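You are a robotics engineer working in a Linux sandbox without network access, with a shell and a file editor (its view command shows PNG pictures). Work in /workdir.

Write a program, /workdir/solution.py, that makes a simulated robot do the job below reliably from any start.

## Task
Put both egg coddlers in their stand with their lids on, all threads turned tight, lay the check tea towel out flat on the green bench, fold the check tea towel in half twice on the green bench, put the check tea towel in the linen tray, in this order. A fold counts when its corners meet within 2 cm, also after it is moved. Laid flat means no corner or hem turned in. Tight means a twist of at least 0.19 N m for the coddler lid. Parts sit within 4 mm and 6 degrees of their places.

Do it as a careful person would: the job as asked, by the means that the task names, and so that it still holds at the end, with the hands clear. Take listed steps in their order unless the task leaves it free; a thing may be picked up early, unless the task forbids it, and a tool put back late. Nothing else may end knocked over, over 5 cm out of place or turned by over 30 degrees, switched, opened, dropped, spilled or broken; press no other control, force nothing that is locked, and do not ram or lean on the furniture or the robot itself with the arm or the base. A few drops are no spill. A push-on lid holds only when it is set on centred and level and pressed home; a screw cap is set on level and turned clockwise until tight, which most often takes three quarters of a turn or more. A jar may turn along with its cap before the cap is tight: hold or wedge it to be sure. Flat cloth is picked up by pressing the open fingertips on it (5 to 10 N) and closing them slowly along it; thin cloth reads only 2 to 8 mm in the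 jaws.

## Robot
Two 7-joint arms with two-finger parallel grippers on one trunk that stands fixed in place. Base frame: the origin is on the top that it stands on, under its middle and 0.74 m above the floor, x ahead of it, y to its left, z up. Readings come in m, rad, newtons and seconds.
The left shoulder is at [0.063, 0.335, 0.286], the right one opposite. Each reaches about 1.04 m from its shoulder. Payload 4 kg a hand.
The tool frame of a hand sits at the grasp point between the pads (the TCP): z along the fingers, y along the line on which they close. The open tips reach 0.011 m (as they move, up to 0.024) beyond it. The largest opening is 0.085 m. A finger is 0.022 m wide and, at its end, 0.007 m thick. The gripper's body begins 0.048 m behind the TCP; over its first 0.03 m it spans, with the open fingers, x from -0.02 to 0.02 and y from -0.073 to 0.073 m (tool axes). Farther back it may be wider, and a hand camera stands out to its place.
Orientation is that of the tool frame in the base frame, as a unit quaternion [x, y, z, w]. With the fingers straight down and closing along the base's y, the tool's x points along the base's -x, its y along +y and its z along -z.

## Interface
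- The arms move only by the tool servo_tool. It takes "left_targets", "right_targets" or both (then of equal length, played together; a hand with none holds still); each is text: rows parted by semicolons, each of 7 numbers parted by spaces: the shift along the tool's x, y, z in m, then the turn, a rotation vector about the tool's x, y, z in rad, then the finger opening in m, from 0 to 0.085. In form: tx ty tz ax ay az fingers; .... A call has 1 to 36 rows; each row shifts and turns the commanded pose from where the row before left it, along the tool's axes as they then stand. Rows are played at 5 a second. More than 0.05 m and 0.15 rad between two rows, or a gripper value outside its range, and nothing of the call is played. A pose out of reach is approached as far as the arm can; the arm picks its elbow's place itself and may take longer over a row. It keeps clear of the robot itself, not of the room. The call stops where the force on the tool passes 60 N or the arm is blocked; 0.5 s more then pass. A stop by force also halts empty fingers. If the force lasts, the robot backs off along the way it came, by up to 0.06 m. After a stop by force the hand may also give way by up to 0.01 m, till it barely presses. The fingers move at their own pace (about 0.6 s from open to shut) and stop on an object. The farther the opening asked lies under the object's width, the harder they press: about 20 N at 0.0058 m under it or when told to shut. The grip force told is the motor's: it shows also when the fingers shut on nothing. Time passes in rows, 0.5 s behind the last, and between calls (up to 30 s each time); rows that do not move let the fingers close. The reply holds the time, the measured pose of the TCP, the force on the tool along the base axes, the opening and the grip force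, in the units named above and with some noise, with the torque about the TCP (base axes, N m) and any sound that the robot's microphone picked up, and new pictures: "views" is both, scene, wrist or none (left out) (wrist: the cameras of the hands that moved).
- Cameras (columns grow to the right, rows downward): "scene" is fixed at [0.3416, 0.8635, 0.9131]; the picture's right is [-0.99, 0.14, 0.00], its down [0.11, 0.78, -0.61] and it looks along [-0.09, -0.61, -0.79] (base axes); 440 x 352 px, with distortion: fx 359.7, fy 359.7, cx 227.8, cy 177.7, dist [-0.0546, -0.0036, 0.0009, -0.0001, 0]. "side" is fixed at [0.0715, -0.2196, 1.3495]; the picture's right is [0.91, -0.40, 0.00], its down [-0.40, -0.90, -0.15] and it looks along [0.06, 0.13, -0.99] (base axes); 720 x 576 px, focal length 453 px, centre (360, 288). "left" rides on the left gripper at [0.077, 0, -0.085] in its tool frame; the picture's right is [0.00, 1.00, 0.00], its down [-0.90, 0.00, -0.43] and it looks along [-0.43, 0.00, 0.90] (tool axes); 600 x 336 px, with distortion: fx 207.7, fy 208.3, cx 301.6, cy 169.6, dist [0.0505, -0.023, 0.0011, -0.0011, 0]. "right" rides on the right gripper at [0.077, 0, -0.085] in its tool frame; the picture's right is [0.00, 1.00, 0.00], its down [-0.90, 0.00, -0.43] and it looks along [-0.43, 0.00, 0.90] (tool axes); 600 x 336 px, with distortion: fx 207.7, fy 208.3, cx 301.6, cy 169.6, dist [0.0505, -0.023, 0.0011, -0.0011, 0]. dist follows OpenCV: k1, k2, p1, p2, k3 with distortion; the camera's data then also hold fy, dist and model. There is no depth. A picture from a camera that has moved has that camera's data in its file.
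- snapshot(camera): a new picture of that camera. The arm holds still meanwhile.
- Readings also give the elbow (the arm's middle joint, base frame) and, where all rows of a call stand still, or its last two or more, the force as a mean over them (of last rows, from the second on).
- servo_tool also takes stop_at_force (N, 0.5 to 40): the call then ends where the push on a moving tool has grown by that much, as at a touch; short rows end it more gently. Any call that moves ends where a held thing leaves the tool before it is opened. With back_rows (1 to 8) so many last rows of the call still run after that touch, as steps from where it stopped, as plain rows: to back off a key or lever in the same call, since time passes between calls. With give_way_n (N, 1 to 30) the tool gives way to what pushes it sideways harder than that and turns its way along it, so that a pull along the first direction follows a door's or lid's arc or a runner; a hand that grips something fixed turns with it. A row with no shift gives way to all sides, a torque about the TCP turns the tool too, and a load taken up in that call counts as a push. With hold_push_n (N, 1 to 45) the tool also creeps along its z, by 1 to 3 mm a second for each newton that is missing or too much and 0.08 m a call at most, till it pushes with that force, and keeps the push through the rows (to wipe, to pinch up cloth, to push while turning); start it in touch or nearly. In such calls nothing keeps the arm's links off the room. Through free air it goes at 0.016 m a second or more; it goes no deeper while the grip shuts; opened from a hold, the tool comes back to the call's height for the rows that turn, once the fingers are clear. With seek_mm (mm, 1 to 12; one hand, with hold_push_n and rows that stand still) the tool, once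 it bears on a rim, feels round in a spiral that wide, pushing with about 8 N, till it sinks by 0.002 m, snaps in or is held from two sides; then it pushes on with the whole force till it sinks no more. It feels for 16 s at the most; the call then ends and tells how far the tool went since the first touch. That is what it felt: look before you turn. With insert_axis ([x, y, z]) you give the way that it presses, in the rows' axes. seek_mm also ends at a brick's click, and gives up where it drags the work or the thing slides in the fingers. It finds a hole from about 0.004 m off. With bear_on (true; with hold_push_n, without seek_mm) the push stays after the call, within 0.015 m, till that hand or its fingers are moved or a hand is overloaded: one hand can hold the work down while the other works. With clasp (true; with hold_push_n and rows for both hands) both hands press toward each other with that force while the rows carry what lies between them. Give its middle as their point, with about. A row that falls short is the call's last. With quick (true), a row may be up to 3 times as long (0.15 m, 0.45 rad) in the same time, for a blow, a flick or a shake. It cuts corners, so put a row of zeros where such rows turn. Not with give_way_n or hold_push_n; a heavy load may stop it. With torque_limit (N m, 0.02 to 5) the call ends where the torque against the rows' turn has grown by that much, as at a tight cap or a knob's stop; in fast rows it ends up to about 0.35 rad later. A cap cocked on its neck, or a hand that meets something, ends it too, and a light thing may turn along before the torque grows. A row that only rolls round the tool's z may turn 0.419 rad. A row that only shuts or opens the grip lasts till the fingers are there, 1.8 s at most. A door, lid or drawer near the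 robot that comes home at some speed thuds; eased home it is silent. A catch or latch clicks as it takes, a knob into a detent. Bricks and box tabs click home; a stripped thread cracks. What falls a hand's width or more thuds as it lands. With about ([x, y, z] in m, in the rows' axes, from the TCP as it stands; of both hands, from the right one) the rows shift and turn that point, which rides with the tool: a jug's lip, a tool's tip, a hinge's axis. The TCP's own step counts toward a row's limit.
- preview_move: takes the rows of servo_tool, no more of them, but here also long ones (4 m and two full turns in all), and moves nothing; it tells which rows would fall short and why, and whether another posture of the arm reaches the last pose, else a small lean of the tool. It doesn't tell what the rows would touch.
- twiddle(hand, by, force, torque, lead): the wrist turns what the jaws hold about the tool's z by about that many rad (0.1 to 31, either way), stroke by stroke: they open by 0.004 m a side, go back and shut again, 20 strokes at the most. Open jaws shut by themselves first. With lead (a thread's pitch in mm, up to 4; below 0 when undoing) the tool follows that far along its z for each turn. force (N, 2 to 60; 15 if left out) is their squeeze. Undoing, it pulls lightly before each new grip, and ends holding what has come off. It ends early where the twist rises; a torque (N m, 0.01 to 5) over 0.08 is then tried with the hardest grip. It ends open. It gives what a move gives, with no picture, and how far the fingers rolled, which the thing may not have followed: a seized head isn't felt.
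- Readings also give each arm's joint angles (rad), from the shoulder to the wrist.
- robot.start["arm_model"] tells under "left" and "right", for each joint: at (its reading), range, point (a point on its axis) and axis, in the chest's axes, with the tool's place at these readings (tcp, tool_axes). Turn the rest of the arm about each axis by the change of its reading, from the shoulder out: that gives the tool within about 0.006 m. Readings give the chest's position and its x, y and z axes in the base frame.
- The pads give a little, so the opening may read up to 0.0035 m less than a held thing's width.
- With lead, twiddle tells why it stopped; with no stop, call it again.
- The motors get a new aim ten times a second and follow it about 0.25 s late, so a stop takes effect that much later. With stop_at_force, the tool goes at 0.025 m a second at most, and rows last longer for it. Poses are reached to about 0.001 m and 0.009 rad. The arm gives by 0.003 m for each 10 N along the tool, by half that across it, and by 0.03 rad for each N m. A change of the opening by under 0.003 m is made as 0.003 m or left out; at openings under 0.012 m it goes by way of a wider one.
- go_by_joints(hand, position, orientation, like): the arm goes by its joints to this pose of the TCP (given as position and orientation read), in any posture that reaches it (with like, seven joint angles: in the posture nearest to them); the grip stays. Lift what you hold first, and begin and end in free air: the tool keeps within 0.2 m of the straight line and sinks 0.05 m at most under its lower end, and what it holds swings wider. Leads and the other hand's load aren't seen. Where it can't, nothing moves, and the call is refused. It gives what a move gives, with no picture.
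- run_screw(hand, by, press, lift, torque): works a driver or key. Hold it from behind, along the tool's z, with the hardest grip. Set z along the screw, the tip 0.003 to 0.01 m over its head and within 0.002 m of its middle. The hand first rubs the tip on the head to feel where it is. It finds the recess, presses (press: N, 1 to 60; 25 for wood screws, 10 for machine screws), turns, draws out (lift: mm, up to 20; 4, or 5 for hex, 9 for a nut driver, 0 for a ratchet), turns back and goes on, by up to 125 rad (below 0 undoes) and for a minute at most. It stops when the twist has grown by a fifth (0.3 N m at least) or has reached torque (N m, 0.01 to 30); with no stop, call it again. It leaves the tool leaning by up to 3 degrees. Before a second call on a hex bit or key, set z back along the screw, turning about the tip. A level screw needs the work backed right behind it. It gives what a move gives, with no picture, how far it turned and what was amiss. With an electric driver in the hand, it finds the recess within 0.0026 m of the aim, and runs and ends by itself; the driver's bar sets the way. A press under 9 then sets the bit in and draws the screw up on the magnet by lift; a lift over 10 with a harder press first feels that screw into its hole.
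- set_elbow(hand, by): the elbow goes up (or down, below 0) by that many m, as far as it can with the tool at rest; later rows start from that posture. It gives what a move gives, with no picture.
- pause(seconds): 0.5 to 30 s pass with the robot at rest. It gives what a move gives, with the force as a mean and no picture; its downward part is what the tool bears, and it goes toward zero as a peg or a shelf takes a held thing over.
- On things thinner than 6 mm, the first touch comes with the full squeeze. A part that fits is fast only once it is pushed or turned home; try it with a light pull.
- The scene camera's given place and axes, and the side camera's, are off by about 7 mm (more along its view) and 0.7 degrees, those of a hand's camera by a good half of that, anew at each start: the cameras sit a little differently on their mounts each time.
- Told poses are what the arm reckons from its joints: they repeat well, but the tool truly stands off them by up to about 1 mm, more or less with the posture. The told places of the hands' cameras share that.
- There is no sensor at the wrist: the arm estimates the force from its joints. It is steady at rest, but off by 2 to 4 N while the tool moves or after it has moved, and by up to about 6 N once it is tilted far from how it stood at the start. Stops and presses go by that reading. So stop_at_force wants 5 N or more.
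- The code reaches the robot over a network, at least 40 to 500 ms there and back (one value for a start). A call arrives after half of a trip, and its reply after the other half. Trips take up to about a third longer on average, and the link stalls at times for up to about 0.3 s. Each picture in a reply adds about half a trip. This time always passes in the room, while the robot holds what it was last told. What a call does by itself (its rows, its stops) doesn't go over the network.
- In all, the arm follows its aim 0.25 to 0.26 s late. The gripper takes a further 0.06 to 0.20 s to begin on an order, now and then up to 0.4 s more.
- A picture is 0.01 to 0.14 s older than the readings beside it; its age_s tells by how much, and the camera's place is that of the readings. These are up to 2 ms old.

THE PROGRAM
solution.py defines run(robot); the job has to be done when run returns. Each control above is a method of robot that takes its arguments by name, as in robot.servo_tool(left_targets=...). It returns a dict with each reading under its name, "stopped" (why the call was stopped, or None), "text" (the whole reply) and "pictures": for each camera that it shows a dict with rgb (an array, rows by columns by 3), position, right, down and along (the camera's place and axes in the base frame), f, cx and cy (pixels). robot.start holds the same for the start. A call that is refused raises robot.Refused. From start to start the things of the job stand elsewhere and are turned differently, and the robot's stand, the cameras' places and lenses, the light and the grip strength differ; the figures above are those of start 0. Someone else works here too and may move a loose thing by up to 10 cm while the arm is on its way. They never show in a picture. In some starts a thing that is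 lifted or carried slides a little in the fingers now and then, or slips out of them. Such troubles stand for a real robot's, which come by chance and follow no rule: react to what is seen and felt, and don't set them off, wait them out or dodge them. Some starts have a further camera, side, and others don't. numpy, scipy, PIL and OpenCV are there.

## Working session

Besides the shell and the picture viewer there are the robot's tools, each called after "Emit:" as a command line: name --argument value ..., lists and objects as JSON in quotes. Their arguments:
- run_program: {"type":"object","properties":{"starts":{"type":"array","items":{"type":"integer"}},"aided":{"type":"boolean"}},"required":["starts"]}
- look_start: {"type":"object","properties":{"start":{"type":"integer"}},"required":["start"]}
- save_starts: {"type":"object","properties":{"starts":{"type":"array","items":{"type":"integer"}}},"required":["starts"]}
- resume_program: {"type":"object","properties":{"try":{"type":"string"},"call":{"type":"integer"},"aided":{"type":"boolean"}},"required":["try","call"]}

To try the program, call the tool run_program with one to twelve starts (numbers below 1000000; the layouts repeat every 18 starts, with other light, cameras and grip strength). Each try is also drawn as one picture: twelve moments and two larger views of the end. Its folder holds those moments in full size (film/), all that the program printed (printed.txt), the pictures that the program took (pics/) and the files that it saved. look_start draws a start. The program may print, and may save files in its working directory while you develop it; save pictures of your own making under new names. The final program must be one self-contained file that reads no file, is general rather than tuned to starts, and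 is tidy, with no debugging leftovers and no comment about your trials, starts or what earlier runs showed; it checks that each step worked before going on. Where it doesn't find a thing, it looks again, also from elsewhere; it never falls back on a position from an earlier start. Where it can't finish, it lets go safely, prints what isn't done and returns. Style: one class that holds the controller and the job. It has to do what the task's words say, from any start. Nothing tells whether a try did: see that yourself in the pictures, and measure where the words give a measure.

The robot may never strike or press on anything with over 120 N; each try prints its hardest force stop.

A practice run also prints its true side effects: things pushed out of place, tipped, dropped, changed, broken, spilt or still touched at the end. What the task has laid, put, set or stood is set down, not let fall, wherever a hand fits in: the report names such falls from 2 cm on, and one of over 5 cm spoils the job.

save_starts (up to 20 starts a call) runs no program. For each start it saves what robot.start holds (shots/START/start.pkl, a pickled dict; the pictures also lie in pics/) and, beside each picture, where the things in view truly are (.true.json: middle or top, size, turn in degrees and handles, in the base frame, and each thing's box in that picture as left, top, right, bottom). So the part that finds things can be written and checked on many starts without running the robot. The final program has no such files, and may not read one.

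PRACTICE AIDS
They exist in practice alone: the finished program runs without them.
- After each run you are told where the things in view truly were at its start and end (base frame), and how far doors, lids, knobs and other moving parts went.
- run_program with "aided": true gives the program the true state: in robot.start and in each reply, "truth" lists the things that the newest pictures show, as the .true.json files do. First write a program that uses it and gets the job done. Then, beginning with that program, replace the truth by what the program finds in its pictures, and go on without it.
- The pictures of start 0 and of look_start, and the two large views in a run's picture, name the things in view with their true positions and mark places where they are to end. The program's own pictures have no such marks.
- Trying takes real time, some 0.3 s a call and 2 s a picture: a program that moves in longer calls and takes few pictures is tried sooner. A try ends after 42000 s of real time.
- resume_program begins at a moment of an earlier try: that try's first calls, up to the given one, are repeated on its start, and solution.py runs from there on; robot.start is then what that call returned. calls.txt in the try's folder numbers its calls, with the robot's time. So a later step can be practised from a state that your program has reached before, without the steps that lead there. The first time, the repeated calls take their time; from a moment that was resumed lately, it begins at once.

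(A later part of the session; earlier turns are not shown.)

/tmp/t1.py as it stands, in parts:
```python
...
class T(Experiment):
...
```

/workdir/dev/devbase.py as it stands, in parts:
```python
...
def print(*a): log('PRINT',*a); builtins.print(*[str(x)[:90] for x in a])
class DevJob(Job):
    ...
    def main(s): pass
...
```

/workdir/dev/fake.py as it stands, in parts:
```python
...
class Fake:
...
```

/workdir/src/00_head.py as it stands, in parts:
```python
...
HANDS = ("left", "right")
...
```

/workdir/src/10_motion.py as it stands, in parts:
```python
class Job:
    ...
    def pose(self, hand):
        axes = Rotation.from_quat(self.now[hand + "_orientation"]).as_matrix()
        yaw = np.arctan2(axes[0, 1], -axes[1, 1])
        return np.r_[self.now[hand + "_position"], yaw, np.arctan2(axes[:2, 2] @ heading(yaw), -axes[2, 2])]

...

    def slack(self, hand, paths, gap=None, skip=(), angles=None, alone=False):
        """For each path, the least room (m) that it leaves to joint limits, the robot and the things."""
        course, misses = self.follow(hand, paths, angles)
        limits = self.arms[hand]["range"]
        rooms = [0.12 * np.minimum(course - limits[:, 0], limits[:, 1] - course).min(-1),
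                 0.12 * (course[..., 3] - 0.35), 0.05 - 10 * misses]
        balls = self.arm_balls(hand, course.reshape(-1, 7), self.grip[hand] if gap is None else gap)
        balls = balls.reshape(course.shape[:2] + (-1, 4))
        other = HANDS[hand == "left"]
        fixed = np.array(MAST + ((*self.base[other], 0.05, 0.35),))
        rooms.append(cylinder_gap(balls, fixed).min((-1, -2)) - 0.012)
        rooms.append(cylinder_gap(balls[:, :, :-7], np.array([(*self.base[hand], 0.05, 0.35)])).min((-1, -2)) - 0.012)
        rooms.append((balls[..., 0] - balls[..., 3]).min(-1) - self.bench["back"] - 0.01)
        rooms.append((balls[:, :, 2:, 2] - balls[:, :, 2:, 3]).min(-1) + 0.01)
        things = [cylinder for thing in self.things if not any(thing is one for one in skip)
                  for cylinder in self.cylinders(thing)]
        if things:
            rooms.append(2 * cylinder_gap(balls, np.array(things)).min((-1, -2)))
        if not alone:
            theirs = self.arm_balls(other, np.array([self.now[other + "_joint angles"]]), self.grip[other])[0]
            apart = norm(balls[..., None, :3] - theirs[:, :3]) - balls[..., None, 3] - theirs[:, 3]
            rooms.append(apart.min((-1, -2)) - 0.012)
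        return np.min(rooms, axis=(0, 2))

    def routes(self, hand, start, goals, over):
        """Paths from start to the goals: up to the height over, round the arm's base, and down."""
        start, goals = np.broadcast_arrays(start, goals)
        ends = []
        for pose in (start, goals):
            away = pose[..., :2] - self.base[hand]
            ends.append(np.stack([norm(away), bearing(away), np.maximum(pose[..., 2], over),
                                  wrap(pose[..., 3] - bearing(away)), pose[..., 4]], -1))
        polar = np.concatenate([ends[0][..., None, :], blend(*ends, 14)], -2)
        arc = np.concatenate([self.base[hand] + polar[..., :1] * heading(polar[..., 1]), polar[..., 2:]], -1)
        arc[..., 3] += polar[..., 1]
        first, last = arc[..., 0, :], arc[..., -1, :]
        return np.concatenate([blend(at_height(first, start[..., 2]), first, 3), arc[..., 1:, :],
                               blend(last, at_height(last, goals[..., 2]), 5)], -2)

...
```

```bash
cd /workdir && cat src/20_camera.py
```

```text
    # ------------------------------------------------------------------ cameras

    def look(self, hand):
        """A new picture from this hand's camera."""
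        picture = dict(self.call("snapshot", camera=hand)["pictures"][hand])
        picture.update(hand=hand, gaps={side: self.gap(side) for side in HANDS},
                       angles={side: np.array([self.now[side + "_joint angles"]]) for side in HANDS})
        return self.develop(picture)

    def develop(self, picture):
        """Add to a picture where the robot does not hide the view, and its colours against the bench's."""
        rgb = picture["rgb"].astype(np.float32)
        height, width = rgb.shape[:2]
        coarse = np.stack(np.meshgrid(np.arange(1.5, width, 4), np.arange(1.5, height, 4)), -1)
        origin, rays = self.rays(picture, coarse)
        balls = [self.arm_balls(side, picture["angles"][side], picture["gaps"][side])[0] for side in HANDS]
        for x, y, radius, top in MAST + tuple((*self.base[side], 0.05, 0.3) for side in HANDS):
            balls.append([(x, y, z, radius + 0.006) for z in np.arange(0.02, min(top, 0.6), radius * 0.8)])
        balls = np.vstack(balls)
        offsets = balls[:, :3] - origin
        reach = norm(offsets) ** 2 - (balls[:, 3] + 0.003) ** 2
        hidden = (rays @ offsets[reach > 0.001].T > np.sqrt(reach[reach > 0.001])).any(-1)
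        hidden = np.uint8(cv2.resize(np.float32(hidden), (width, height)) > 0.2)
        dark = np.uint8(cv2.blur(rgb.max(-1), (3, 3)) < 0.45 * np.percentile(rgb[..., 1], 75))
        hidden = cv2.dilate(hidden | dark & cv2.dilate(hidden, np.ones((41, 41))), np.ones((5, 5))) > 0
        level = np.log(cv2.GaussianBlur(rgb, (0, 0), 0.6) + 8)
        tint = level[..., ::2] - level[..., 1:2]
        clear = tint[~hidden][::5]
        green = np.median(clear[clear @ (0.6, 0.4) < np.percentile(clear @ (0.6, 0.4), 12)], axis=0)
        for _ in range(3):
            green = np.median(clear[norm(clear - green) < 0.09], axis=0)
        tint -= green
        pale, warm = tint @ np.float32([0.6, 0.8]), tint @ np.float32([0.8, -0.6])
        picture.update(seen=np.float32(~hidden), light=level[..., 1], pale=pale, warm=warm,
                       grey=np.clip(pale / 0.2, 0, 1) * np.clip((0.4 - warm) / 0.2, 0, 1),
                       brown=np.clip(warm / 0.7, 0, 1), tan=np.clip((warm - 0.5 * pale) / 0.3, 0, 1))
        return picture

    def camera(self, picture):
        """The camera's place and axes, with the error of its mount taken out."""
        axes = np.array([picture["right"], picture["down"], picture["along"]]).T
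        mount = self.mount[picture["hand"]]
        return picture["position"] + axes @ mount[:3], axes @ Rotation.from_rotvec(mount[3:]).as_matrix()

    def project(self, picture, points):
        """Pixels of points in the base frame; far outside the picture for what it cannot show."""
        origin, axes = self.camera(picture)
        local = (points - origin) @ axes
        x, y = np.moveaxis(local[..., :2] / np.maximum(local[..., 2:], 1e-3), -1, 0)
        k1, k2, p1, p2, k3 = picture.get("dist", [0] * 5)
        r2 = x * x + y * y
        bulge = 1 + r2 * (k1 + r2 * (k2 + r2 * k3))
        u = picture["cx"] + picture["f"] * (x * bulge + 2 * p1 * x * y + p2 * (r2 + 2 * x * x))
        v = picture["cy"] + picture.get("fy", picture["f"]) * (y * bulge + p1 * (r2 + 2 * y * y) + 2 * p2 * x * y)
        return np.where(r2[..., None] < 2.6, np.stack([u, v], -1), -99).astype(np.float32)

    def rays(self, picture, pixels):
        """The camera's place, and the unit directions in which these pixels look."""
        lens = np.array([[picture["f"], 0, picture["cx"]], [0, picture.get("fy", picture["f"]), picture["cy"]],
                         [0, 0, 1]])
        flat = cv2.undistortPoints(np.float64(pixels).reshape(-1, 1, 2), lens, np.float64(picture.get("dist", [0] * 5)))
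        origin, axes = self.camera(picture)
        rays = np.c_[flat[:, 0], np.ones(len(flat))] @ axes.T
        return origin, (rays / norm(rays)[:, None]).reshape(pixels.shape[:-1] + (3,))

    def from_above(self, picture, places, z, *layers):
        """Whether each of a grid of places at height z is in view, and the named layers there."""
        pixels = self.project(picture, np.dstack([places, np.full(places.shape[:2], z)]))
        return [sample(picture["seen"], pixels) > 0.99] + [sample(picture[layer], pixels) for layer in layers]

    def calibrate(self, pictures):
        """Find the error of a hand camera's mount from marks that several of its pictures show."""
        hand, cell, half, play = pictures[0]["hand"], 0.0015, 9, 12
        places = grid(0.1, 0.56, -0.4, 0.6, cell)
        views = [self.from_above(picture, places, 0.012, "light", "warm", "pale") for picture in pictures]
        whole = [cv2.erode(np.uint8(view[0]), np.ones((2 * half + 7,) * 2)) for view in views]
        views = [np.dstack(view[1:]) for view in views]
        on_bench, tracks = self.inside_bench(places) > 0.02, []
        for first, view in enumerate(views):
            matt = cv2.dilate(np.uint8((view[..., 1] > 0.12) & (view[..., 2] > 0.17) & on_bench), np.ones((9, 9)))
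            marks = cv2.goodFeaturesToTrack(view[..., 0].copy(), 60, 0.02, 7, mask=whole[first] & matt, blockSize=5)
            for column, row in np.int32([] if marks is None else marks[:, 0]):
                patch = view[row - half:row + half + 1, column - half:column + half + 1]
                track = np.full((len(views), 2), np.nan)
                for index, other in enumerate(views):
                    reach = half + play
                    if min(row, column) < reach or not whole[index][row, column]:
                        continue
                    window = other[row - reach:row + reach + 1, column - reach:column + reach + 1]
                    match = cv2.matchTemplate(window, patch, cv2.TM_CCOEFF_NORMED)
                    spot, score = summit(match)
                    if score > 0.8:
                        place = np.r_[places[row, column] + (spot - play) * cell, 0.012]
                        track[index] = self.project(pictures[index], place)
                if np.isfinite(track[:, 0]).sum() > 1:
                    tracks.append(track)
        if len(tracks) < 20:
            raise RuntimeError(f"the {hand} camera shows too few marks to be calibrated")
        found = np.isfinite(tracks)[..., :1]
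        tracks = np.where(found, tracks, 100.0)
        spread = np.repeat([0.003, 0.005], 3)

        def misfit(mount):
            self.mount[hand] = mount * spread
            origins, rays = zip(*(self.rays(picture, tracks[:, index]) for index, picture in enumerate(pictures)))
            origins, rays = np.array(origins), np.stack(rays, 1)
            across = (np.eye(3) - rays[..., None] * rays[..., None, :]) * found[..., None]
            points = np.linalg.solve(across.sum(1), (across @ origins[..., None]).sum(1))[:, None, :, 0]
            misses = (across @ (points - origins)[..., None])[..., 0] / norm(points - origins)[..., None]
            return np.r_[misses[found[..., 0]].ravel() / 0.002, 2 * mount]

        mount = np.zeros(6)
        for scale in (5, 1):
            mount = optimize.least_squares(misfit, mount, loss="cauchy", f_scale=scale).x
        self.mount[hand] = mount * spread

    @staticmethod
    def points(thing):
        return Rotation.from_rotvec([0, 0, thing["yaw"]]).apply(SHAPES[thing["kind"]]) + [*thing["at"], thing["z"]]

    def contrast(self, picture, thing, state, offset):
        """How sharply the picture changes from thing to bench at each seen point of its outline."""
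        pixels = self.project(picture, self.points(dict(thing, at=state[:2], yaw=state[2])))
        if pixels.min() == -99:
            return np.zeros(0)
        hull = cv2.convexHull(pixels)[:, 0]
        hull = np.vstack([hull, hull[:1]])
        along = np.r_[0, np.cumsum(norm(np.diff(hull, axis=0)))]
        rim = np.stack([np.interp(np.arange(72) / 72 * along[-1], along, line) for line in hull.T], -1)
        out = (np.roll(rim, -1, 0) - np.roll(rim, 1, 0))[:, ::-1] * [1, -1]
        sides = np.float32(rim + np.array([-offset, offset])[:, None, None] * out / norm(out)[:, None])
        inside, outside = sample(picture[LOOKS[thing["kind"]][0]], sides)
        return (inside - outside)[sample(picture["seen"], sides).min(0) > 0.99]

    def fit(self, thing, pictures, reach=0.006):
        """Move a thing's outline to where it fits the pictures best. Returns how well it does, up to 1."""
        free = 3 if thing["kind"] in ("stand", "tray") else 2
        state = np.r_[thing["at"], thing["yaw"]]
        scale = np.array([1, 1, 12])[:free]

        def edges(values, offset):
            return np.concatenate([self.contrast(picture, thing, np.r_[values, state[free:]], offset)
                                   for picture in pictures])

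        for offset, step in ((4, reach), (1.6, 0.002)):
            simplex = state[:free] + np.vstack([np.zeros(free), step * np.diag(scale)])
            state[:free] = optimize.minimize(lambda values: -np.sum(edges(values, offset)), state[:free],
                                             method="Nelder-Mead",
                                             options=dict(initial_simplex=simplex, xatol=1e-4, fatol=1)).x
        thing.update(at=state[:2].copy(), yaw=state[2])
        found = edges(state[:free], 2.5)
        return found.sum() / max(len(found), 50)

    # ------------------------------------------------------------------ finding things

    def mosaic(self, pictures, places, z, layer):
        """The mean of a layer over the pictures that show each place, and how many do."""
        seen, values = np.array([self.from_above(picture, places, z, layer) for picture in pictures]).swapaxes(0, 1)
        return (seen * values).sum(0) / np.maximum(seen.sum(0), 1), seen.sum(0)

    def measure_bench(self, pictures):
        places = grid(0.26, 0.7, -0.8, 0.9, CELL)
        pale, count = self.mosaic(pictures, places, 0, "pale")
        bare = (np.hypot(pale, self.mosaic(pictures, places, 0, "warm")[0]) < 0.11) & (count > 0)
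        bare = ndimage.binary_opening(bare, np.ones((9, 9)))
        front, ys = places[bare.sum(1) > 60, 0, 0].max() - 0.007, places[0, bare.any(0), 1]
        self.bench = {"back": front - BENCH_DEPTH, "front": front, "right": ys.min() + 0.008, "left": ys.max() - 0.008}

    def inside_bench(self, places):
        """How far these places lie inside the bench's edges."""
        x, y = places[..., 0], places[..., 1]
        return np.min([x - self.bench["back"], self.bench["front"] - x,
                       y - self.bench["right"], self.bench["left"] - y], axis=0)

    def search(self, kind, pictures, most):
        """Up to this many things of a kind that the pictures may show, each with its score."""
        places = grid(-0.3, 0.7, -0.8, 0.9, CELL)
        layer, z = LOOKS[kind]
        evidence = np.float32(self.mosaic(pictures, places, z, layer)[0] * (self.inside_bench(places) > 0.005))
        yaws = np.arange(0, np.pi, np.pi / 24) if kind in ("stand", "tray") else [0.0]
        half = int(norm(SHAPES[kind][:, :2]).max() / CELL) + 6
        responses = []
        for yaw in yaws:
            inside = np.zeros((2 * half + 1,) * 2, np.uint8)
            outline = self.points(dict(kind=kind, at=(0, 0), z=0, yaw=yaw))[:, 1::-1] / CELL + half
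            cv2.fillConvexPoly(inside, cv2.convexHull(np.int32(outline.round())), 1)
            ring = cv2.dilate(inside, np.ones((9, 9))) - cv2.dilate(inside, np.ones((3, 3)))
            responses.append(cv2.filter2D(evidence, -1, inside / inside.sum() - ring / ring.sum()))
        response, best_yaw = np.max(responses, axis=0), np.argmax(responses, axis=0)
        found = []
        while len(found) < most and response.max() > 0.12:
            index = np.unravel_index(np.argmax(response), response.shape)
            response[norm(places - places[index]) < 0.04] = 0
            thing = dict(kind=kind, at=places[index], z=0.0, yaw=yaws[best_yaw[index]])
            thing["score"] = self.fit(thing, pictures)
            found.append(thing)
        return found

    def cloth_map(self, pictures, places):
        """Where the towel lies: the largest pale patch with red marks on it."""
        pale, warm = (self.mosaic(pictures, places, 0.008, layer)[0] for layer in ("pale", "warm"))
        patches = ndimage.binary_opening((pale > 0.08) & (warm < pale + 0.12) & (self.inside_bench(places) > 0.005),
                                         iterations=round(0.012 / (places[1, 0, 0] - places[0, 0, 0])))
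        return ndimage.binary_fill_holes(largest(patches, (pale > 0.15) & (warm > 0.08)))

    def sort_out(self, pictures):
        """Tell from the pictures where the stand, the tray, the towel and the coddlers' parts are."""
        places = grid(-0.3, 0.7, -0.8, 0.9, CELL)
        cloth = self.cloth_map(pictures, places)
        self.cloth = places[::2, ::2][cloth[::2, ::2]]
        self.things = [thing for kind in ("stand", "tray") for thing in self.search(kind, pictures, 1)
                       if thing["score"] > 0.15]
        guesses = [thing for kind in ("jar", "lid", "coddler") for thing in self.search(kind, pictures, 7)]
        for thing in guesses:
            if thing["kind"] != "lid" and any(norm(thing["at"] - well) < 0.02 for well in self.wells()):
                thing["z"] = WELL_FLOOR
                thing["score"] = self.fit(thing, pictures)
        depth = ndimage.distance_transform_edt(cloth) * CELL
        small = []
        for thing in sorted(guesses, key=lambda thing: -thing["score"]):
            on_cloth = depth.flat[np.argmin(norm(places - thing["at"]))] > 0 and thing["score"] < 0.3
            if thing["score"] > 0.17 and not on_cloth and all(norm(thing["at"] - one["at"]) > 0.045 for one in small):
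                small.append(thing)
        for kinds in (("jar", "coddler"), ("lid",)):
            self.things += [thing for thing in small if thing["kind"] in kinds][:2]

    def find(self, kind):
        return [thing for thing in self.things if thing["kind"] == kind]

    def wells(self):
        return [stand["at"] + side * WELL * heading(stand["yaw"]) for stand in self.find("stand") for side in (-1, 1)]

    def all_found(self):
        closed = len(self.find("coddler"))
        return ([len(self.find(kind)) for kind in ("stand", "tray", "jar", "lid")] == [1, 1, 2 - closed, 2 - closed]
                and len(self.cloth) > 0)

    def view_from(self, hand, poses):
        """Pictures from those of the poses that the hand can get to."""
        pictures = []
        for pose in poses:
            if self.travel(hand, np.array(pose, float), needed=False):
                pictures.append(self.look(hand))
        return pictures

    def get_ready(self):
        """Bring both arms into their working posture, and calibrate their cameras on the towel."""
        self.overview = []
        for hand in reversed(HANDS):
            self.unwind(hand, self.rest(hand))
            self.overview.append(self.look(hand))
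        self.measure_bench(self.overview)
        places = grid(-0.3, 0.7, -0.8, 0.9, CELL)
        cloth = self.cloth_map(self.overview, places)
        middle = places[cloth].mean(0) if cloth.any() else np.array([0.3, 0.0])
        for hand, first in zip(reversed(HANDS), self.overview):
            outward = bearing(middle - self.base[hand])
            pictures = [first]
            for turn, tilt, aside in ((-1.5, 0.45, 0.03), (0, -0.1, -0.02), (1.5, 0.45, 0.03), (0, 0.7, 0.12)):
                if self.travel(hand, self.viewpoints(middle, 0.2, outward + turn, tilt, aside), needed=False):
                    pictures.append(self.look(hand))
            self.calibrate(pictures)
            if hand == "right":
                self.park(hand)

    @staticmethod
    def viewpoints(place, height, yaw, tilt, short):
        """Poses of about this yaw, best first, whose TCP stays this far short of being above the place."""
        yaws = yaw + np.array([0, 0.3, -0.3, 0.6, -0.6])
        return np.c_[place - short * heading(yaws), np.full(5, height), yaws, np.full(5, tilt)]

    def survey(self):
        """Find everything on the bench, from more and more sides till nothing is missing."""
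        self.park("right")
        pictures = [self.look("right")]
        for poses in SURVEY:
            pictures += self.view_from("left", poses)
            self.measure_bench(pictures + self.overview)
            self.sort_out(pictures)
            if self.all_found():
                return
        raise RuntimeError("some of the things cannot be found")

    def locate(self, thing, picture, within=0.012):
        """Sharpen a thing's place from a close picture. It has to be where it was thought to be."""
        seen = dict(thing)
        if self.fit(seen, [picture]) < 0.15 or norm(seen["at"] - thing["at"]) > within:
            raise RuntimeError(f"the {thing['kind']} is not where it was")
        thing.update(seen)
```

```bash
cd /workdir && cat src/30_coddlers.py; cat dev/devbase.py dev/fake.py /tmp/t1.py dev/x3.py dev/off.py dev/data.py build.sh
```

```text
    # ------------------------------------------------------------------ the coddlers

    @staticmethod
    def cylinders(thing):
        """Upright cylinders that cover a thing."""
        at, kind = thing["at"], thing["kind"]
        if kind == "stand":
            return [(*(at + side * WELL * heading(thing["yaw"])), 0.038, 0.02) for side in (-1, 0, 1)]
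        if kind == "tray":
            along, across = heading(thing["yaw"]), heading(thing["yaw"] + np.pi / 2)
            return [(*(at + a * along + b * across), 0.05, 0.03)
                    for a in np.linspace(-0.095, 0.095, 5) for b in np.linspace(-0.065, 0.065, 4)]
        z = thing["z"]
        return [(*at, radius, z + top) for radius, top in BULK[kind]]

    @staticmethod
    def grips(kind, at, z, tilt):
        """Poses all round in which the pads meet a jar's belly or a lid's knob."""
        yaw = np.linspace(-np.pi, np.pi, 24, endpoint=False)
        width, tips = GRIPS[kind]
        pad = tip_reach(width) - 0.009
        height = z + tips + 0.009 * np.cos(tilt) + 0.011 * abs(np.sin(tilt))
        poses = np.c_[np.tile([*at, height], (len(yaw), 1)), yaw, np.full(len(yaw), tilt)]
        poses[:, :3] -= pad * tool_axes(poses)[..., 2]
        return poses

    def headroom(self, paths, skip, least):
        """How high the foot of a carried thing has to ride along these paths."""
        cylinders = np.array([c for thing in self.things if not any(thing is one for one in skip)
                              for c in self.cylinders(thing)])
        near = norm(paths[..., None, :2] - cylinders[:, :2]) < cylinders[:, 2] + 0.075
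        return max(least, np.where(near, cylinders[:, 3], 0).max() + 0.02)

    def plan_carry(self, thing, to, z, onto=()):
        """The route to a grip on a thing that also lets the hand set it down at to, on height z."""
        kind, skip = thing["kind"], (thing, *onto)
        for tilt in (0, -0.3, 0.35, -0.45, 0.5, -0.6, 0.65, 0.8):
            takes, puts = self.grips(kind, thing["at"], thing["z"], tilt), self.grips(kind, to, z, tilt)
            there = self.routes("left", self.pose("left"), takes, 0.17)
            room = self.slack("left", there, GRIPS[kind][0] + 0.028, (thing,))
            room -= 0.002 * abs(there[:, -1, 3] - there[:, 0, 3]) * (room > 0.02)
            for best in np.argsort(-room)[:4]:
                if room[best] > 0.004:
                    angles = self.follow("left", there[best:best + 1])[0][0, -1]
                    onward = self.routes("left", there[best, -1], puts, 0.17)
                    if self.slack("left", onward, GRIPS[kind][0] + 0.012, skip, angles).max() > 0.004:
                        return there[best]
        return None

    def take(self, thing, plan):
        """Grip a thing where the hand's camera finds it from close above. plan() gives the route."""
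        width = GRIPS[thing["kind"]][0]
        path, expected = self.planned("left", plan), thing["at"]
        if path is None:
            raise RuntimeError(f"no grip on the {thing['kind']} is in reach")
        grip = path[-1].copy()
        self.go("left", np.vstack([path[:-5], raised(grip, 0.07)]), grip=OPEN)
        self.locate(thing, self.look("left"))
        grip[:2] += thing["at"] - expected
        self.go("left", raised(grip, 0.035), grip=width + 0.026)
        if self.move("left", grip, step=0.015, stop_at_force=12) or abs(self.fingers("left", 0) - width) > 0.004:
            raise RuntimeError(f"the grip on the {thing['kind']} failed")
        self.taken = thing, grip

    def check_hold(self):
        thing = self.taken[0]
        if abs(self.gap("left") - GRIPS[thing["kind"]][0]) > 0.005:
            self.taken = None
            raise RuntimeError(f"the {thing['kind']} slipped out of the fingers")

    def carry(self, place, z, onto=None):
        """Bring the held thing above place(), on top of onto. Returns the pose that sets it down."""
        thing, grip = self.taken
        kind, skip, here = thing["kind"], (thing, onto), self.pose("left")
        puts = self.grips(kind, place(), z, here[4])
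        ride = self.headroom(self.routes("left", here, puts[0], 0), (thing,), z + 0.02)
        over = max(ride + puts[0, 2] - z, here[2] + 0.02)
        for extra in (0, 0.04, 0.09):
            path = self.pick_route("left", puts, over + extra, GRIPS[kind][0] + 0.014, skip)
            if path is not None:
                break
        else:
            raise RuntimeError(f"there is no way to carry the {kind}")
        put, expected, way = path[-1].copy(), place(), path[:-5]
        aside = way.copy()
        aside[:, :2] -= np.linspace(0, 0.055, len(way))[:, None] ** 2 / 0.055 * heading(put[3])
        aside[2:, 2] += self.headroom(aside, (thing,), ride) - ride
        clear = self.slack("left", np.vstack([aside, blend(aside[-1], way[-1], 2)])[None], GRIPS[kind][0], skip)
        self.go("left", aside if onto and clear[0] > 0.003 else way, step=0.03)
        self.check_hold()
        if onto:
            picture, here = self.look("left"), self.pose("left")
            offset = self.grips(kind, (0, 0), 0, here[4])[0, 2]
            pad = here[:2] + (tip_reach(GRIPS[kind][0]) - 0.009) * tool_axes(here)[:2, 2]
            held = dict(thing, at=pad, z=here[2] - offset)
            if self.fit(held, [picture], 0.003) > 0.12 and norm(held["at"] - pad) < 0.012:
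                put[:2] -= heading(put[3]) * (heading(put[3]) @ (held["at"] - pad))
            self.note("held off %s" % (held["at"] - pad))
            hull = np.int32(cv2.convexHull(self.project(picture, self.points(held))))
            cv2.fillConvexPoly(picture["seen"], hull, 0)
            cv2.polylines(picture["seen"], [hull], True, 0, 9)
            self.locate(onto, picture)
            put[:2] += place() - expected
            self.go("left", at_height(put, here[2]), step=0.03)
        return put

    def set_down(self, pose):
        """Lower the held thing till it stands. Returns how far above this pose that was."""
        self.go("left", raised(pose, 0.018))
        self.check_hold()
        self.move("left", raised(pose, -0.012), step=0.004, stop_at_force=6)
        return self.pose("left")[2] - pose[2]

    def let_go(self):
        self.fingers("left", min(self.gap("left") + 0.014, OPEN))
        self.taken = None
        self.go("left", raised(self.pose("left"), 0.06))

    def screwing_room(self, thing, at):
        """Room for the upright hand to turn either way on a coddler at this place."""
        middle = self.grips("coddler", at, 0, 0)[0]
        middle[3] = bearing(at - self.base["left"])
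        sweeps = blend(middle, middle + np.outer((1, -1), (0, 0, 0, SWEEP / 2, 0)), 12)
        return self.slack("left", sweeps, 0.05, (thing,), self.elbow_up("left", middle)).min()

    def work_place(self, jar):
        """Where a lid can be screwed on this jar: where it stands, or else the nearest free place."""
        places = np.vstack([jar["at"], grid(0.0, 0.6, -0.1, 0.8, 0.02).reshape(-1, 2)])
        others = np.array([c for thing in self.things if thing is not jar for c in self.cylinders(thing)])
        free = np.min([(norm(places[:, None] - others[:, :2]) - others[:, 2]).min(1), self.inside_bench(places),
                       norm(places[:, None] - self.cloth).min(1), norm(places - self.base["left"]) - 0.23], axis=0)
        free[0] += 0.03
        fit = (free > 0.07) & (norm(places - self.base["left"]) < 0.55)
        for place in sorted(places[fit], key=lambda place: norm(place - jar["at"]))[:20]:
            if self.screwing_room(jar, place) > 0.005:
                return place
        raise RuntimeError("there is no free place to screw a lid on")

    def make_room_to_screw(self, jar):
        place = self.work_place(jar)
        if norm(place - jar["at"]) > 0:
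            self.take(jar, lambda: self.plan_carry(jar, place, 0))
            self.set_down(self.carry(lambda: place, 0))
            jar.update(at=place, z=0.0)
            self.let_go()

    def put_lid_on(self, jar, lid):
        """Set a lid on the jar's collar. The two count as one coddler from then on."""
        self.take(lid, lambda: self.plan_carry(lid, jar["at"], LID_RESTS, (jar,)))
        high = self.set_down(self.carry(lambda: jar["at"], LID_RESTS, jar))
        self.note("lid set %.4f" % high)
        self.things = [thing for thing in self.things if thing is not lid]
        jar["kind"] = "coddler"
        self.let_go()

    def screw_lid(self, coddler):
        """Turn the lid home. The push that goes with it keeps the jar from turning on the bench."""
        def plan():
            pose = self.grips("coddler", coddler["at"], 0.003, 0)[0]
            pose[3] = bearing(coddler["at"] - self.base["left"]) + SWEEP / 2
            return self.pick_route("left", pose[None], 0.16, 0.05, (coddler,))

        for push in (20, 45, 45):
            self.take(coddler, plan)
            self.roll("left", [0] * 5, 0, hold_push_n=push)
            self.note("pressed")
            self.roll("left", [SWEEP / 18] * 18, 0, hold_push_n=push)
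            self.note("turned")
            self.let_go()

    def put_in_stand(self, coddler):
        stand = self.find("stand")[0]
        free = [index for index, well in enumerate(self.wells())
                if all(norm(one["at"] - well) > 0.02 for one in self.find("coddler"))]
        index = min(free, key=lambda index: norm(self.wells()[index] - self.base["left"]))
        self.take(coddler, lambda: self.plan_carry(coddler, self.wells()[index], WELL_FLOOR))
        high = self.set_down(self.carry(lambda: self.wells()[index], WELL_FLOOR, stand))
        self.note("in stand %.4f" % high)
        coddler.update(at=self.wells()[index], z=WELL_FLOOR)
        self.let_go()

    def coddler_step(self):
        """Do the next thing that the coddlers need. Returns False if there is nothing left to do."""
        loose = [one for one in self.find("coddler") if one["z"] == 0]
        if loose:
            self.make_room_to_screw(loose[0])
            self.screw_lid(loose[0])
            self.put_in_stand(loose[0])
        elif self.find("jar"):
            jar = max(self.find("jar"), key=lambda thing: norm(thing["at"] - self.base["left"]))
            self.make_room_to_screw(jar)
            self.put_lid_on(jar, min(self.find("lid"), key=lambda thing: norm(thing["at"] - jar["at"])))
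        else:
            return False
        return True

    def put_back(self):
        """After a mishap: set what is in the hand back where it came from, and get clear."""
        if self.taken and abs(self.gap("left") - GRIPS[self.taken[0]["kind"]][0]) < 0.005:
            here, grip = self.pose("left"), self.taken[1]
            if norm(here[:2] - grip[:2]) > 0.01:
                self.move("left", self.routes("left", here, grip, max(here[2], grip[2] + 0.09))[:-1], step=0.03)
            self.move("left", raised(grip, -0.012), step=0.004, stop_at_force=6)
        self.taken = None
        self.fingers("left", min(self.gap("left") + 0.014, OPEN))
        here = self.pose("left")
        self.move("left", at_height(here, max(here[2], 0.17)))

    def do_coddlers(self):
        for _ in range(8):
            try:
                self.survey()
                if not self.coddler_step():
                    return
                while self.coddler_step():
                    pass
            except RuntimeError as trouble:
                print(f"Trying again: {trouble}.")
                self.put_back()
        raise RuntimeError("the coddlers keep going wrong")


# ======================= DEV =======================
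import builtins, pickle, traceback
np.set_printoptions(precision=4, suppress=True, linewidth=200)
_log=open('log.txt','w')
def log(*a): builtins.print(*a,file=_log,flush=True)
def print(*a): log('PRINT',*a); builtins.print(*[str(x)[:90] for x in a])
class DevJob(Job):
    def __init__(s,robot):
        s.truth=robot.start.get('truth'); s.npic=0; s.ncall=0
        Job.__init__(s,robot)
        s.layout=None
    def call(s,control,**a):
        r=Job.call(s,control,**a); s.ncall+=1
        if r.get('truth'):
            names={t['name'] for t in r['truth']}
            s.truth=r['truth']+[t for t in (s.truth or []) if t['name'] not in names]
        if r.get('stopped'): log('  [%d] stopped:'%s.ncall,r['stopped'][:110])
        return r
    def true(s,name): return [t for t in s.truth or [] if t['name']==name]
    def look(s,hand,tag=''):
        p=Job.look(s,hand); s.npic+=1
        q={k:v for k,v in p.items() if k in('rgb','position','right','down','along','f','fy','cx','cy','dist','hand','gap','angles','gaps')}
        q['truth']=s.truth; q['tag']=tag; q['pose']=s.pose(hand); q['call']=s.ncall
        pickle.dump(q,open('look%03d.pkl'%s.npic,'wb')); return p
    def note(s,tag,hand='left'):
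        r=s.now; p=s.pose(hand); extra=''
        if s.truth and s.true('egg coddler'):
            a,b=[min(s.true(n),key=lambda t:norm(np.array(t['centre'][:2])-p[:2])) for n in('egg coddler','coddler lid')]
            extra='jar %s %s lid %s tilt %s rel %d'%(a['centre'],a.get('tilt'),b['centre'],b.get('tilt'),(a['yaw']-b['yaw'])%360)
        log('[%d] %.0fs'%(s.ncall,r['time_s']),tag,p,'gap',r[hand+'_finger_gap'],r[hand+'_grip_force'],'F',r[hand+'_wrist_force'],'Mz',r[hand+'_moment'][2],extra)
    def errors(s,things):
        out=[]
        for t in things:
            n={'jar':'egg coddler','coddler':'egg coddler','lid':'coddler lid','stand':'coddler stand','tray':'dry tray'}[t['kind']]
            c=[np.array((u.get('centre') or u['top'])[:2]) for u in s.true(n)]
            if c: out.append('%s %s (%.2f)'%(t['kind'],np.round(1000*min((t['at']-x for x in c),key=norm),1),t.get('score',0)))
        return ' '.join(out)
    def locate(s,thing,picture,**k):
        try: Job.locate(s,thing,picture,**k)
        finally: log('  [%d] locate pic %d'%(s.ncall,s.npic),s.errors([dict(thing,score=s.fit(dict(thing),[picture]))]))
    def sort_out(s,pictures):
        Job.sort_out(s,pictures); log('[%d] survey'%s.ncall,s.bench,s.errors(s.things))
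    def calibrate(s,pictures):
        Job.calibrate(s,pictures); log('calibrated',len(pictures),s.mount[pictures[0]['hand']]*1000)
    def main(s): pass
def run(robot):
    job=Experiment(robot)
    try: job.main()
    except Exception: log(traceback.format_exc()); builtins.print('FAILED',traceback.format_exc()[-200:])
"""Kinematic stand-in for the robot, to test planning offline."""
import sys,pickle,json,os,time
sys.path.insert(0,'/workdir/dev')
from layouts import layout
os.makedirs('/tmp/fake',exist_ok=True); os.chdir('/tmp/fake')
exec(open('/workdir/solution.py').read())
class Fake:
    class Refused(Exception): pass
    def __init__(s,n):
        s.start=pickle.load(open(f'/workdir/shots/{n}/start.pkl','rb'))
        s.start['truth']=[dict(t,name=k) for k,v in layout(n).items() for t in v]
        s.job=None; s.t=0
    def state(s,h,q,gap):
        P,A,tcp,R=s.job.chain(h,q[None])
        return {h+'_position':tcp[0].tolist(),h+'_orientation':Rotation.from_matrix(R[0]).as_quat().tolist(),h+'_joint angles':q.tolist(),h+'_finger_gap':gap,'stopped':None,'time_s':s.t}
    def servo_tool(s,**kw):
        out={}
        for h in HANDS:
            if h+'_targets' not in kw: continue
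            rows=np.array([r.split() for r in kw[h+'_targets'].split(';')],float); assert len(rows)<=36
            p=np.array(s.job.now[h+'_position']); R=Rotation.from_quat(s.job.now[h+'_orientation']); path=[]
            for r in rows:
                assert norm(r[:3])<=0.05 and (norm(r[3:6])<=0.15 or (norm(r[:5])<1e-6 and abs(r[5])<0.419)),r
                p=p+R.apply(r[:3]); R=R*Rotation.from_rotvec(r[3:6]); a=R.as_matrix(); yaw=np.arctan2(a[0,1],-a[1,1])
                path.append(np.r_[p,yaw,np.arctan2(a[:2,2]@heading(yaw),-a[2,2])])
            q=s.job.follow(h,np.array(path)[None])[0][0,-1]
            g=rows[-1,6] or getattr(s.job,'expect',0.002)
            out.update(s.state(h,q,g))
        s.t+=len(rows)*0.2+0.8; out['time_s']=s.t
        return out
    def go_by_joints(s,hand,position,orientation,like):
        a=Rotation.from_quat(orientation).as_matrix(); yaw=np.arctan2(a[0,1],-a[1,1])
        p=np.r_[position,yaw,np.arctan2(a[:2,2]@heading(yaw),-a[2,2])]; s.t+=9
        return s.state(hand,s.job.follow(hand,np.tile(p,(1,8,1)),np.array(like))[0][0,-1],s.job.gap(hand))
    def set_elbow(s,hand,by):
        q=np.array(s.job.now[hand+'_joint angles']); p=s.job.pose(hand); s.t+=3
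        for _ in range(30):
            c=np.tile(q,(3,1)); c[:,2]+=[-0.1,0,0.1]; c=s.job.follow(hand,np.tile(p,(3,1,1)),c)[0][:,-1]
            q=c[np.argmax(s.job.chain(hand,c)[0][:,3,2])]
        return s.state(hand,q,s.job.gap(hand))
    def snapshot(s,camera): s.t+=0.5; return {'pictures':{camera:{}}}
exec(open('/workdir/dev/fake.py').read())
sys.path.insert(0,'/workdir/dev')
KIND={'egg coddler':'jar','coddler lid':'lid','coddler stand':'stand','dry tray':'tray'}
class T(Experiment):
    def locate(s,thing,pic,**k):
        if not s.taken: s.expect=GRIPS[thing['kind']][0]; s.info.append('%s:%.2f'%(thing['kind'][0],s.pose('left')[4]))
    def look(s,*a): s.nl=getattr(s,'nl',0)+1; return dict(seen=np.zeros((9,9),np.float32))
    def fit(s,*a): return 0
    def project(s,*a): return np.zeros((3,2),np.float32)
    def calibrate(s,p): s.info.append('cal%d'%len(p))
    def measure_bench(s,p):
        b=s.true('green bench')[0]['top']; s.bench=dict(back=b[0]-.34,front=b[0]+.34,right=b[1]-.59,left=b[1]+.59)
    def cloth_map(s,p,places): return norm(places-s.true('check tea towel')[0]['centre'][:2])<0.12
    def sort_out(s,p):
        s.info.append('sv%d'%len(p))
        if s.things: return
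        places = grid(-0.3, 0.7, -0.8, 0.9, 0.008); s.cloth=places[s.cloth_map(0,places)]
        for t in s.truth:
            if t['name'] in KIND: s.things.append(dict(kind=KIND[t['name']],at=np.array((t.get('centre') or t['top'])[:2]),z=0.0,yaw=np.radians(t['yaw']+90)))
    def put_back(s): raise RuntimeError('fail')
    def lift_elbow(s,h,slump=0.01):
        if slump<0.01: s.info.append('F')
        Job.lift_elbow(s,h,slump)
for n in (map(int,sys.argv[1:]) if sys.argv[1:] else range(18)):
    r=Fake(n); j=r.job=T(r); j.info=[]; t0=time.time()
    try: j.main(); res='ok'
    except RuntimeError as e: res=str(e)
    builtins.print(n,res,'sim %.0f cpu %.0f'%(r.t,time.time()-t0),' '.join(j.info).replace(':0.00','').replace(':-0.00',''),flush=True)
class Experiment(DevJob):
    def main(s):
        s.get_ready(); s.do_coddlers()
import sys,types,time,os; sys.path.insert(0,'/workdir/dev')
from data import *
exec(''.join(open(f).read() for f in sorted(glob.glob('/workdir/src/*.py'))))
np.set_printoptions(precision=4, suppress=True, linewidth=200)
def job(n,cls=None):
    r=types.SimpleNamespace(start=pickle.load(open(f'/workdir/shots/{n%18}/start.pkl','rb'))); return (cls or Job)(r)
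KIND={'egg coddler':'jar','coddler lid':'lid','coddler stand':'stand','dry tray':'tray'}
def true_things(truth):
    return [dict(kind=KIND[t['name']],at=np.array((t.get('centre') or t['top'])[:2]),z=0.0,yaw=np.radians(t['yaw']+90*(t['name']!='x'))) for t in truth if t['name'] in KIND]
import pickle,glob,sys,numpy as np,cv2
sys.path.insert(0,'/workdir/dev')
def looks(run): return [pickle.load(open(f,'rb')) for f in sorted(glob.glob(f'/workdir/runs/{run}/look*.pkl'))]
def sheet(ims,cols,path='/workdir/view/a.png',scale=1,labels=None):
    ims=[cv2.resize(np.ascontiguousarray(i if i.ndim==3 else np.dstack([i]*3)),None,fx=scale,fy=scale,interpolation=cv2.INTER_CUBIC if scale>1 else cv2.INTER_AREA) for i in ims]
    for k,i in enumerate(ims):
        t=str(labels[k] if labels else k); cv2.putText(i,t,(4,16),0,0.5,(0,0,0),3); cv2.putText(i,t,(4,16),0,0.5,(255,255,0),1)
    H=max(i.shape[0] for i in ims); W=max(i.shape[1] for i in ims)
    ims=[cv2.copyMakeBorder(i,0,H-i.shape[0],0,W-i.shape[1],cv2.BORDER_CONSTANT) for i in ims]
    while len(ims)%cols: ims.append(np.zeros_like(ims[0]))
    cv2.imwrite(path,np.vstack([np.hstack(ims[i:i+cols]) for i in range(0,len(ims),cols)])[:,:,::-1])
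#!/bin/bash
# build.sh [dev files...] : concatenates src/*.py (and dev overrides) into solution.py
cd /workdir; cat src/*.py "$@" > solution.py
```

View /workdir/start0/pics/000_scene.png

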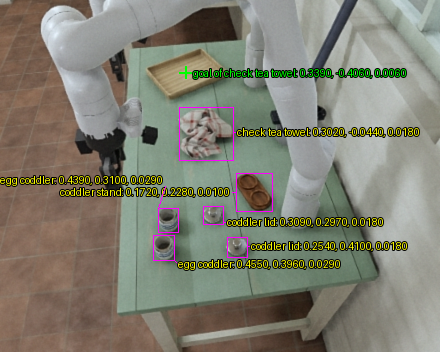

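```bash
cd /workdir && ./build.sh dev/devbase.py dev/x3.py && cat > /tmp/t2.py <<'EOF'
exec(open('/tmp/t1.py').read().split("for n in (map")[0])
import inspect
src=inspect.getsource if False else None
code=open('/workdir/src/10_motion.py').read()
a=code.index('    def slack('); b=code.index('    def routes(')
body_=code[a:b].replace('return np.min(rooms, axis=(0, 2))','self.last=(np.min(rooms,axis=2),course,paths); return np.min(rooms, axis=(0, 2))')
exec('class S:\n'+body_)
T.slack=S.slack
names=['lim','elb','miss','fixed','own','wall','bench','things','other']
for n in map(int,sys.argv[1:]):
    r=Fake(n); j=r.job=T(r); j.info=[]
    T.put_back=lambda s:(_ for _ in ()).throw(KeyError('x'))
    try: j.main(); res='ok'
    except (RuntimeError,KeyError) as e:
        rooms,course,paths=j.last
        b=np.argmax(rooms.min(0))
        builtins.print(n,dict(zip(names,np.round(rooms[:,b],3))))
        for h in HANDS: builtins.print('  ',h,j.pose(h),np.round(j.now[h+'_joint angles'],2))
        builtins.print('   goal',paths[b,-1],np.round(course[b,-1],2))
        builtins.print('   ',[(t['kind'],np.round(t['at'],2).tolist()) for t in j.things])
builtins.print(j.arms['left']['range'])
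EOF
python3 /tmp/t2.py 0 4 15 2 5 7 12 17
```

```text
Trying again: no grip on the lid is in reach.
0 {'lim': np.float64(-0.051), 'elb': np.float64(0.162), 'miss': np.float64(0.05), 'fixed': np.float64(0.219), 'own': np.float64(0.157), 'wall': np.float64(0.077), 'bench': np.float64(0.042), 'things': np.float64(0.048), 'other': np.float64(0.429)}
   left [ 0.3777  0.2903  0.33   -0.1245  0.    ] [-3.32 -0.02 -3.38  1.76  0.01  1.36  0.07]
   right [ 0.3802 -0.38    0.33   -0.      0.15  ] [-1.68 -0.21 -1.22  1.84 -0.28  1.25  0.53]
   goal [ 0.3212  0.297   0.0415 -3.1416  0.8   ] [-3.24 -0.95 -3.33  1.73  0.1   1.28  3.  ]
    [('stand', [0.17, 0.23]), ('jar', [0.44, 0.31]), ('jar', [0.46, 0.4]), ('lid', [0.25, 0.41]), ('lid', [0.31, 0.3]), ('tray', [0.34, -0.41])]
Trying again: no grip on the lid is in reach.
4 {'lim': np.float64(0.008), 'elb': np.float64(0.102), 'miss': np.float64(0.05), 'fixed': np.float64(0.098), 'own': np.float64(0.276), 'wall': np.float64(0.157), 'bench': np.float64(0.042), 'things': np.float64(0.139), 'other': np.float64(-0.048)}
   left [ 0.3039 -0.0989  0.22   -1.0537  0.    ] [ 1.06  0.51  0.01  1.47 -0.01  1.16  0.01]
   right [ 0.38 -0.38  0.33 -0.    0.15] [-2.22 -0.78 -0.98  1.84 -0.79  1.71  1.24]
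   goal [0.4442 0.357  0.0415 3.1416 0.8   ] [ 0.37  1.29  0.96  1.23 -0.59  1.79 -2.55]
    [('stand', [0.2, 0.21]), ('jar', [0.18, 0.35]), ('jar', [0.37, 0.18]), ('lid', [0.34, 0.43]), ('lid', [0.43, 0.36]), ('tray', [0.34, -0.41])]
Trying again: no grip on the jar is in reach.
15 {'lim': np.float64(-0.058), 'elb': np.float64(0.163), 'miss': np.float64(0.049), 'fixed': np.float64(0.218), 'own': np.float64(0.16), 'wall': np.float64(0.072), 'bench': np.float64(0.058), 'things': np.float64(0.1), 'other': np.float64(0.492)}
   left [ 0.3775  0.2903  0.33   -0.1239  0.    ] [-3.32 -0.02 -3.37  1.76  0.01  1.36  0.07]
   right [ 0.38   -0.3801  0.33   -0.      0.15  ] [-1.11 -0.07 -0.85  1.84 -0.1   1.21  0.3 ]
   goal [0.2933 0.479  0.0512 3.1416 0.8   ] [-3.53 -0.91 -3.17  1.75  0.29  1.27 -2.98]
    [('stand', [0.2, 0.2]), ('jar', [0.21, 0.38]), ('jar', [0.28, 0.48]), ('lid', [0.33, 0.34]), ('lid', [0.38, 0.46]), ('tray', [0.29, -0.41])]
Trying again: no grip on the coddler is in reach.
2 {'lim': np.float64(-0.007), 'elb': np.float64(0.197), 'miss': np.float64(0.05), 'fixed': np.float64(0.243), 'own': np.float64(0.162), 'wall': np.float64(0.155), 'bench': np.float64(0.095), 'things': np.float64(0.32), 'other': np.float64(0.502)}
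   left [ 0.391   0.266   0.22   -0.1911  0.    ] [ 2.57 -0.22  2.31  1.99  0.19  1.   -0.16]
   right [ 0.3802 -0.38    0.33    0.      0.15  ] [-0.79 -0.06 -0.55  1.85 -0.07  1.2   0.25]
   goal [0.391  0.266  0.094  2.5089 0.    ] [ 3.11 -0.42  2.95  2.17  0.15  0.56 -2.78]
    [('stand', [0.31, 0.48]), ('coddler', [0.39, 0.27]), ('jar', [0.18, 0.19]), ('lid', [0.16, 0.43]), ('tray', [0.29, -0.33])]
Trying again: no grip on the coddler is in reach.
5 {'lim': np.float64(-0.06), 'elb': np.float64(0.194), 'miss': np.float64(0.05), 'fixed': np.float64(0.225), 'own': np.float64(0.167), 'wall': np.float64(0.103), 'bench': np.float64(0.095), 'things': np.float64(0.233), 'other': np.float64(0.467)}
   left [ 0.389   0.238   0.22   -0.2725  0.    ] [ 3.18 -0.18  2.95  1.96  0.04  1.    0.02]
   right [ 0.3798 -0.38    0.33    0.      0.15  ] [-1.   -0.07 -0.75  1.84 -0.09  1.21  0.28]
   goal [0.389  0.238  0.094  2.4275 0.    ] [ 3.52 -0.43  3.37  2.15 -0.17  0.58 -2.45]
    [('stand', [0.17, 0.09]), ('coddler', [0.39, 0.24]), ('jar', [0.23, 0.26]), ('lid', [0.31, 0.5]), ('tray', [0.4, -0.3])]
Trying again: no grip on the coddler is in reach.
7 {'lim': np.float64(-0.136), 'elb': np.float64(0.165), 'miss': np.float64(0.05), 'fixed': np.float64(0.12), 'own': np.float64(0.244), 'wall': np.float64(0.1), 'bench': np.float64(0.095), 'things': np.float64(0.432), 'other': np.float64(0.283)}
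   left [ 0.393   0.076   0.22   -0.6516 -0.    ] [ 3.76 -0.35  3.18  1.73 -0.01  1.07  0.07]
   right [ 0.38 -0.38  0.33  0.    0.15] [-1.07 -0.07 -0.81  1.84 -0.1   1.21  0.29]
   goal [0.393  0.076  0.094  2.0484 0.    ] [ 4.13 -0.61  3.71  1.89 -0.46  0.78 -2.21]
    [('stand', [0.32, 0.42]), ('jar', [0.09, 0.16]), ('coddler', [0.39, 0.08]), ('lid', [0.48, 0.33]), ('tray', [0.3, -0.44])]
12 {'lim': np.float64(-0.004), 'elb': np.float64(0.18), 'miss': np.float64(0.05), 'fixed': np.float64(0.221), 'own': np.float64(0.212), 'wall': np.float64(0.129), 'bench': np.float64(0.232), 'things': np.float64(0.35)}
   left [ 0.3801  0.3299  0.33   -0.      0.15  ] [-0.01 -0.08 -0.01  1.87 -0.    1.2   0.01]
   right [ 0.3472 -0.1888  0.22    0.4575  0.    ] [-2.71 -0.14 -3.08  2.02 -0.01  0.99  0.09]
   goal [ 0.3801 -0.3801  0.33    0.      0.15  ] [-3.03  0.06 -2.79  1.85 -0.02  1.2   0.25]
    []
17 {'lim': np.float64(-0.007), 'elb': np.float64(0.181), 'miss': np.float64(0.05), 'fixed': np.float64(0.223), 'own': np.float64(0.212), 'wall': np.float64(0.129), 'bench': np.float64(0.232), 'things': np.float64(0.353)}
   left [0.38 0.33 0.33 0.   0.15] [-0.01 -0.08 -0.01  1.87 -0.    1.2   0.01]
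   right [ 0.3483 -0.191   0.22    0.4493  0.    ] [-2.74 -0.14 -3.11  2.02 -0.01  0.99  0.08]
   goal [ 0.38 -0.38  0.33  0.    0.15] [-3.06  0.06 -2.82  1.85 -0.02  1.2   0.25]
    []
[[-3.0543  3.0543]
 [-2.1991  2.1991]
 [-3.0543  3.0543]
 [ 0.0349  2.5307]
 [-3.0543  3.0543]
 [-2.042   2.042 ]
 [-3.0543  3.0543]]
```

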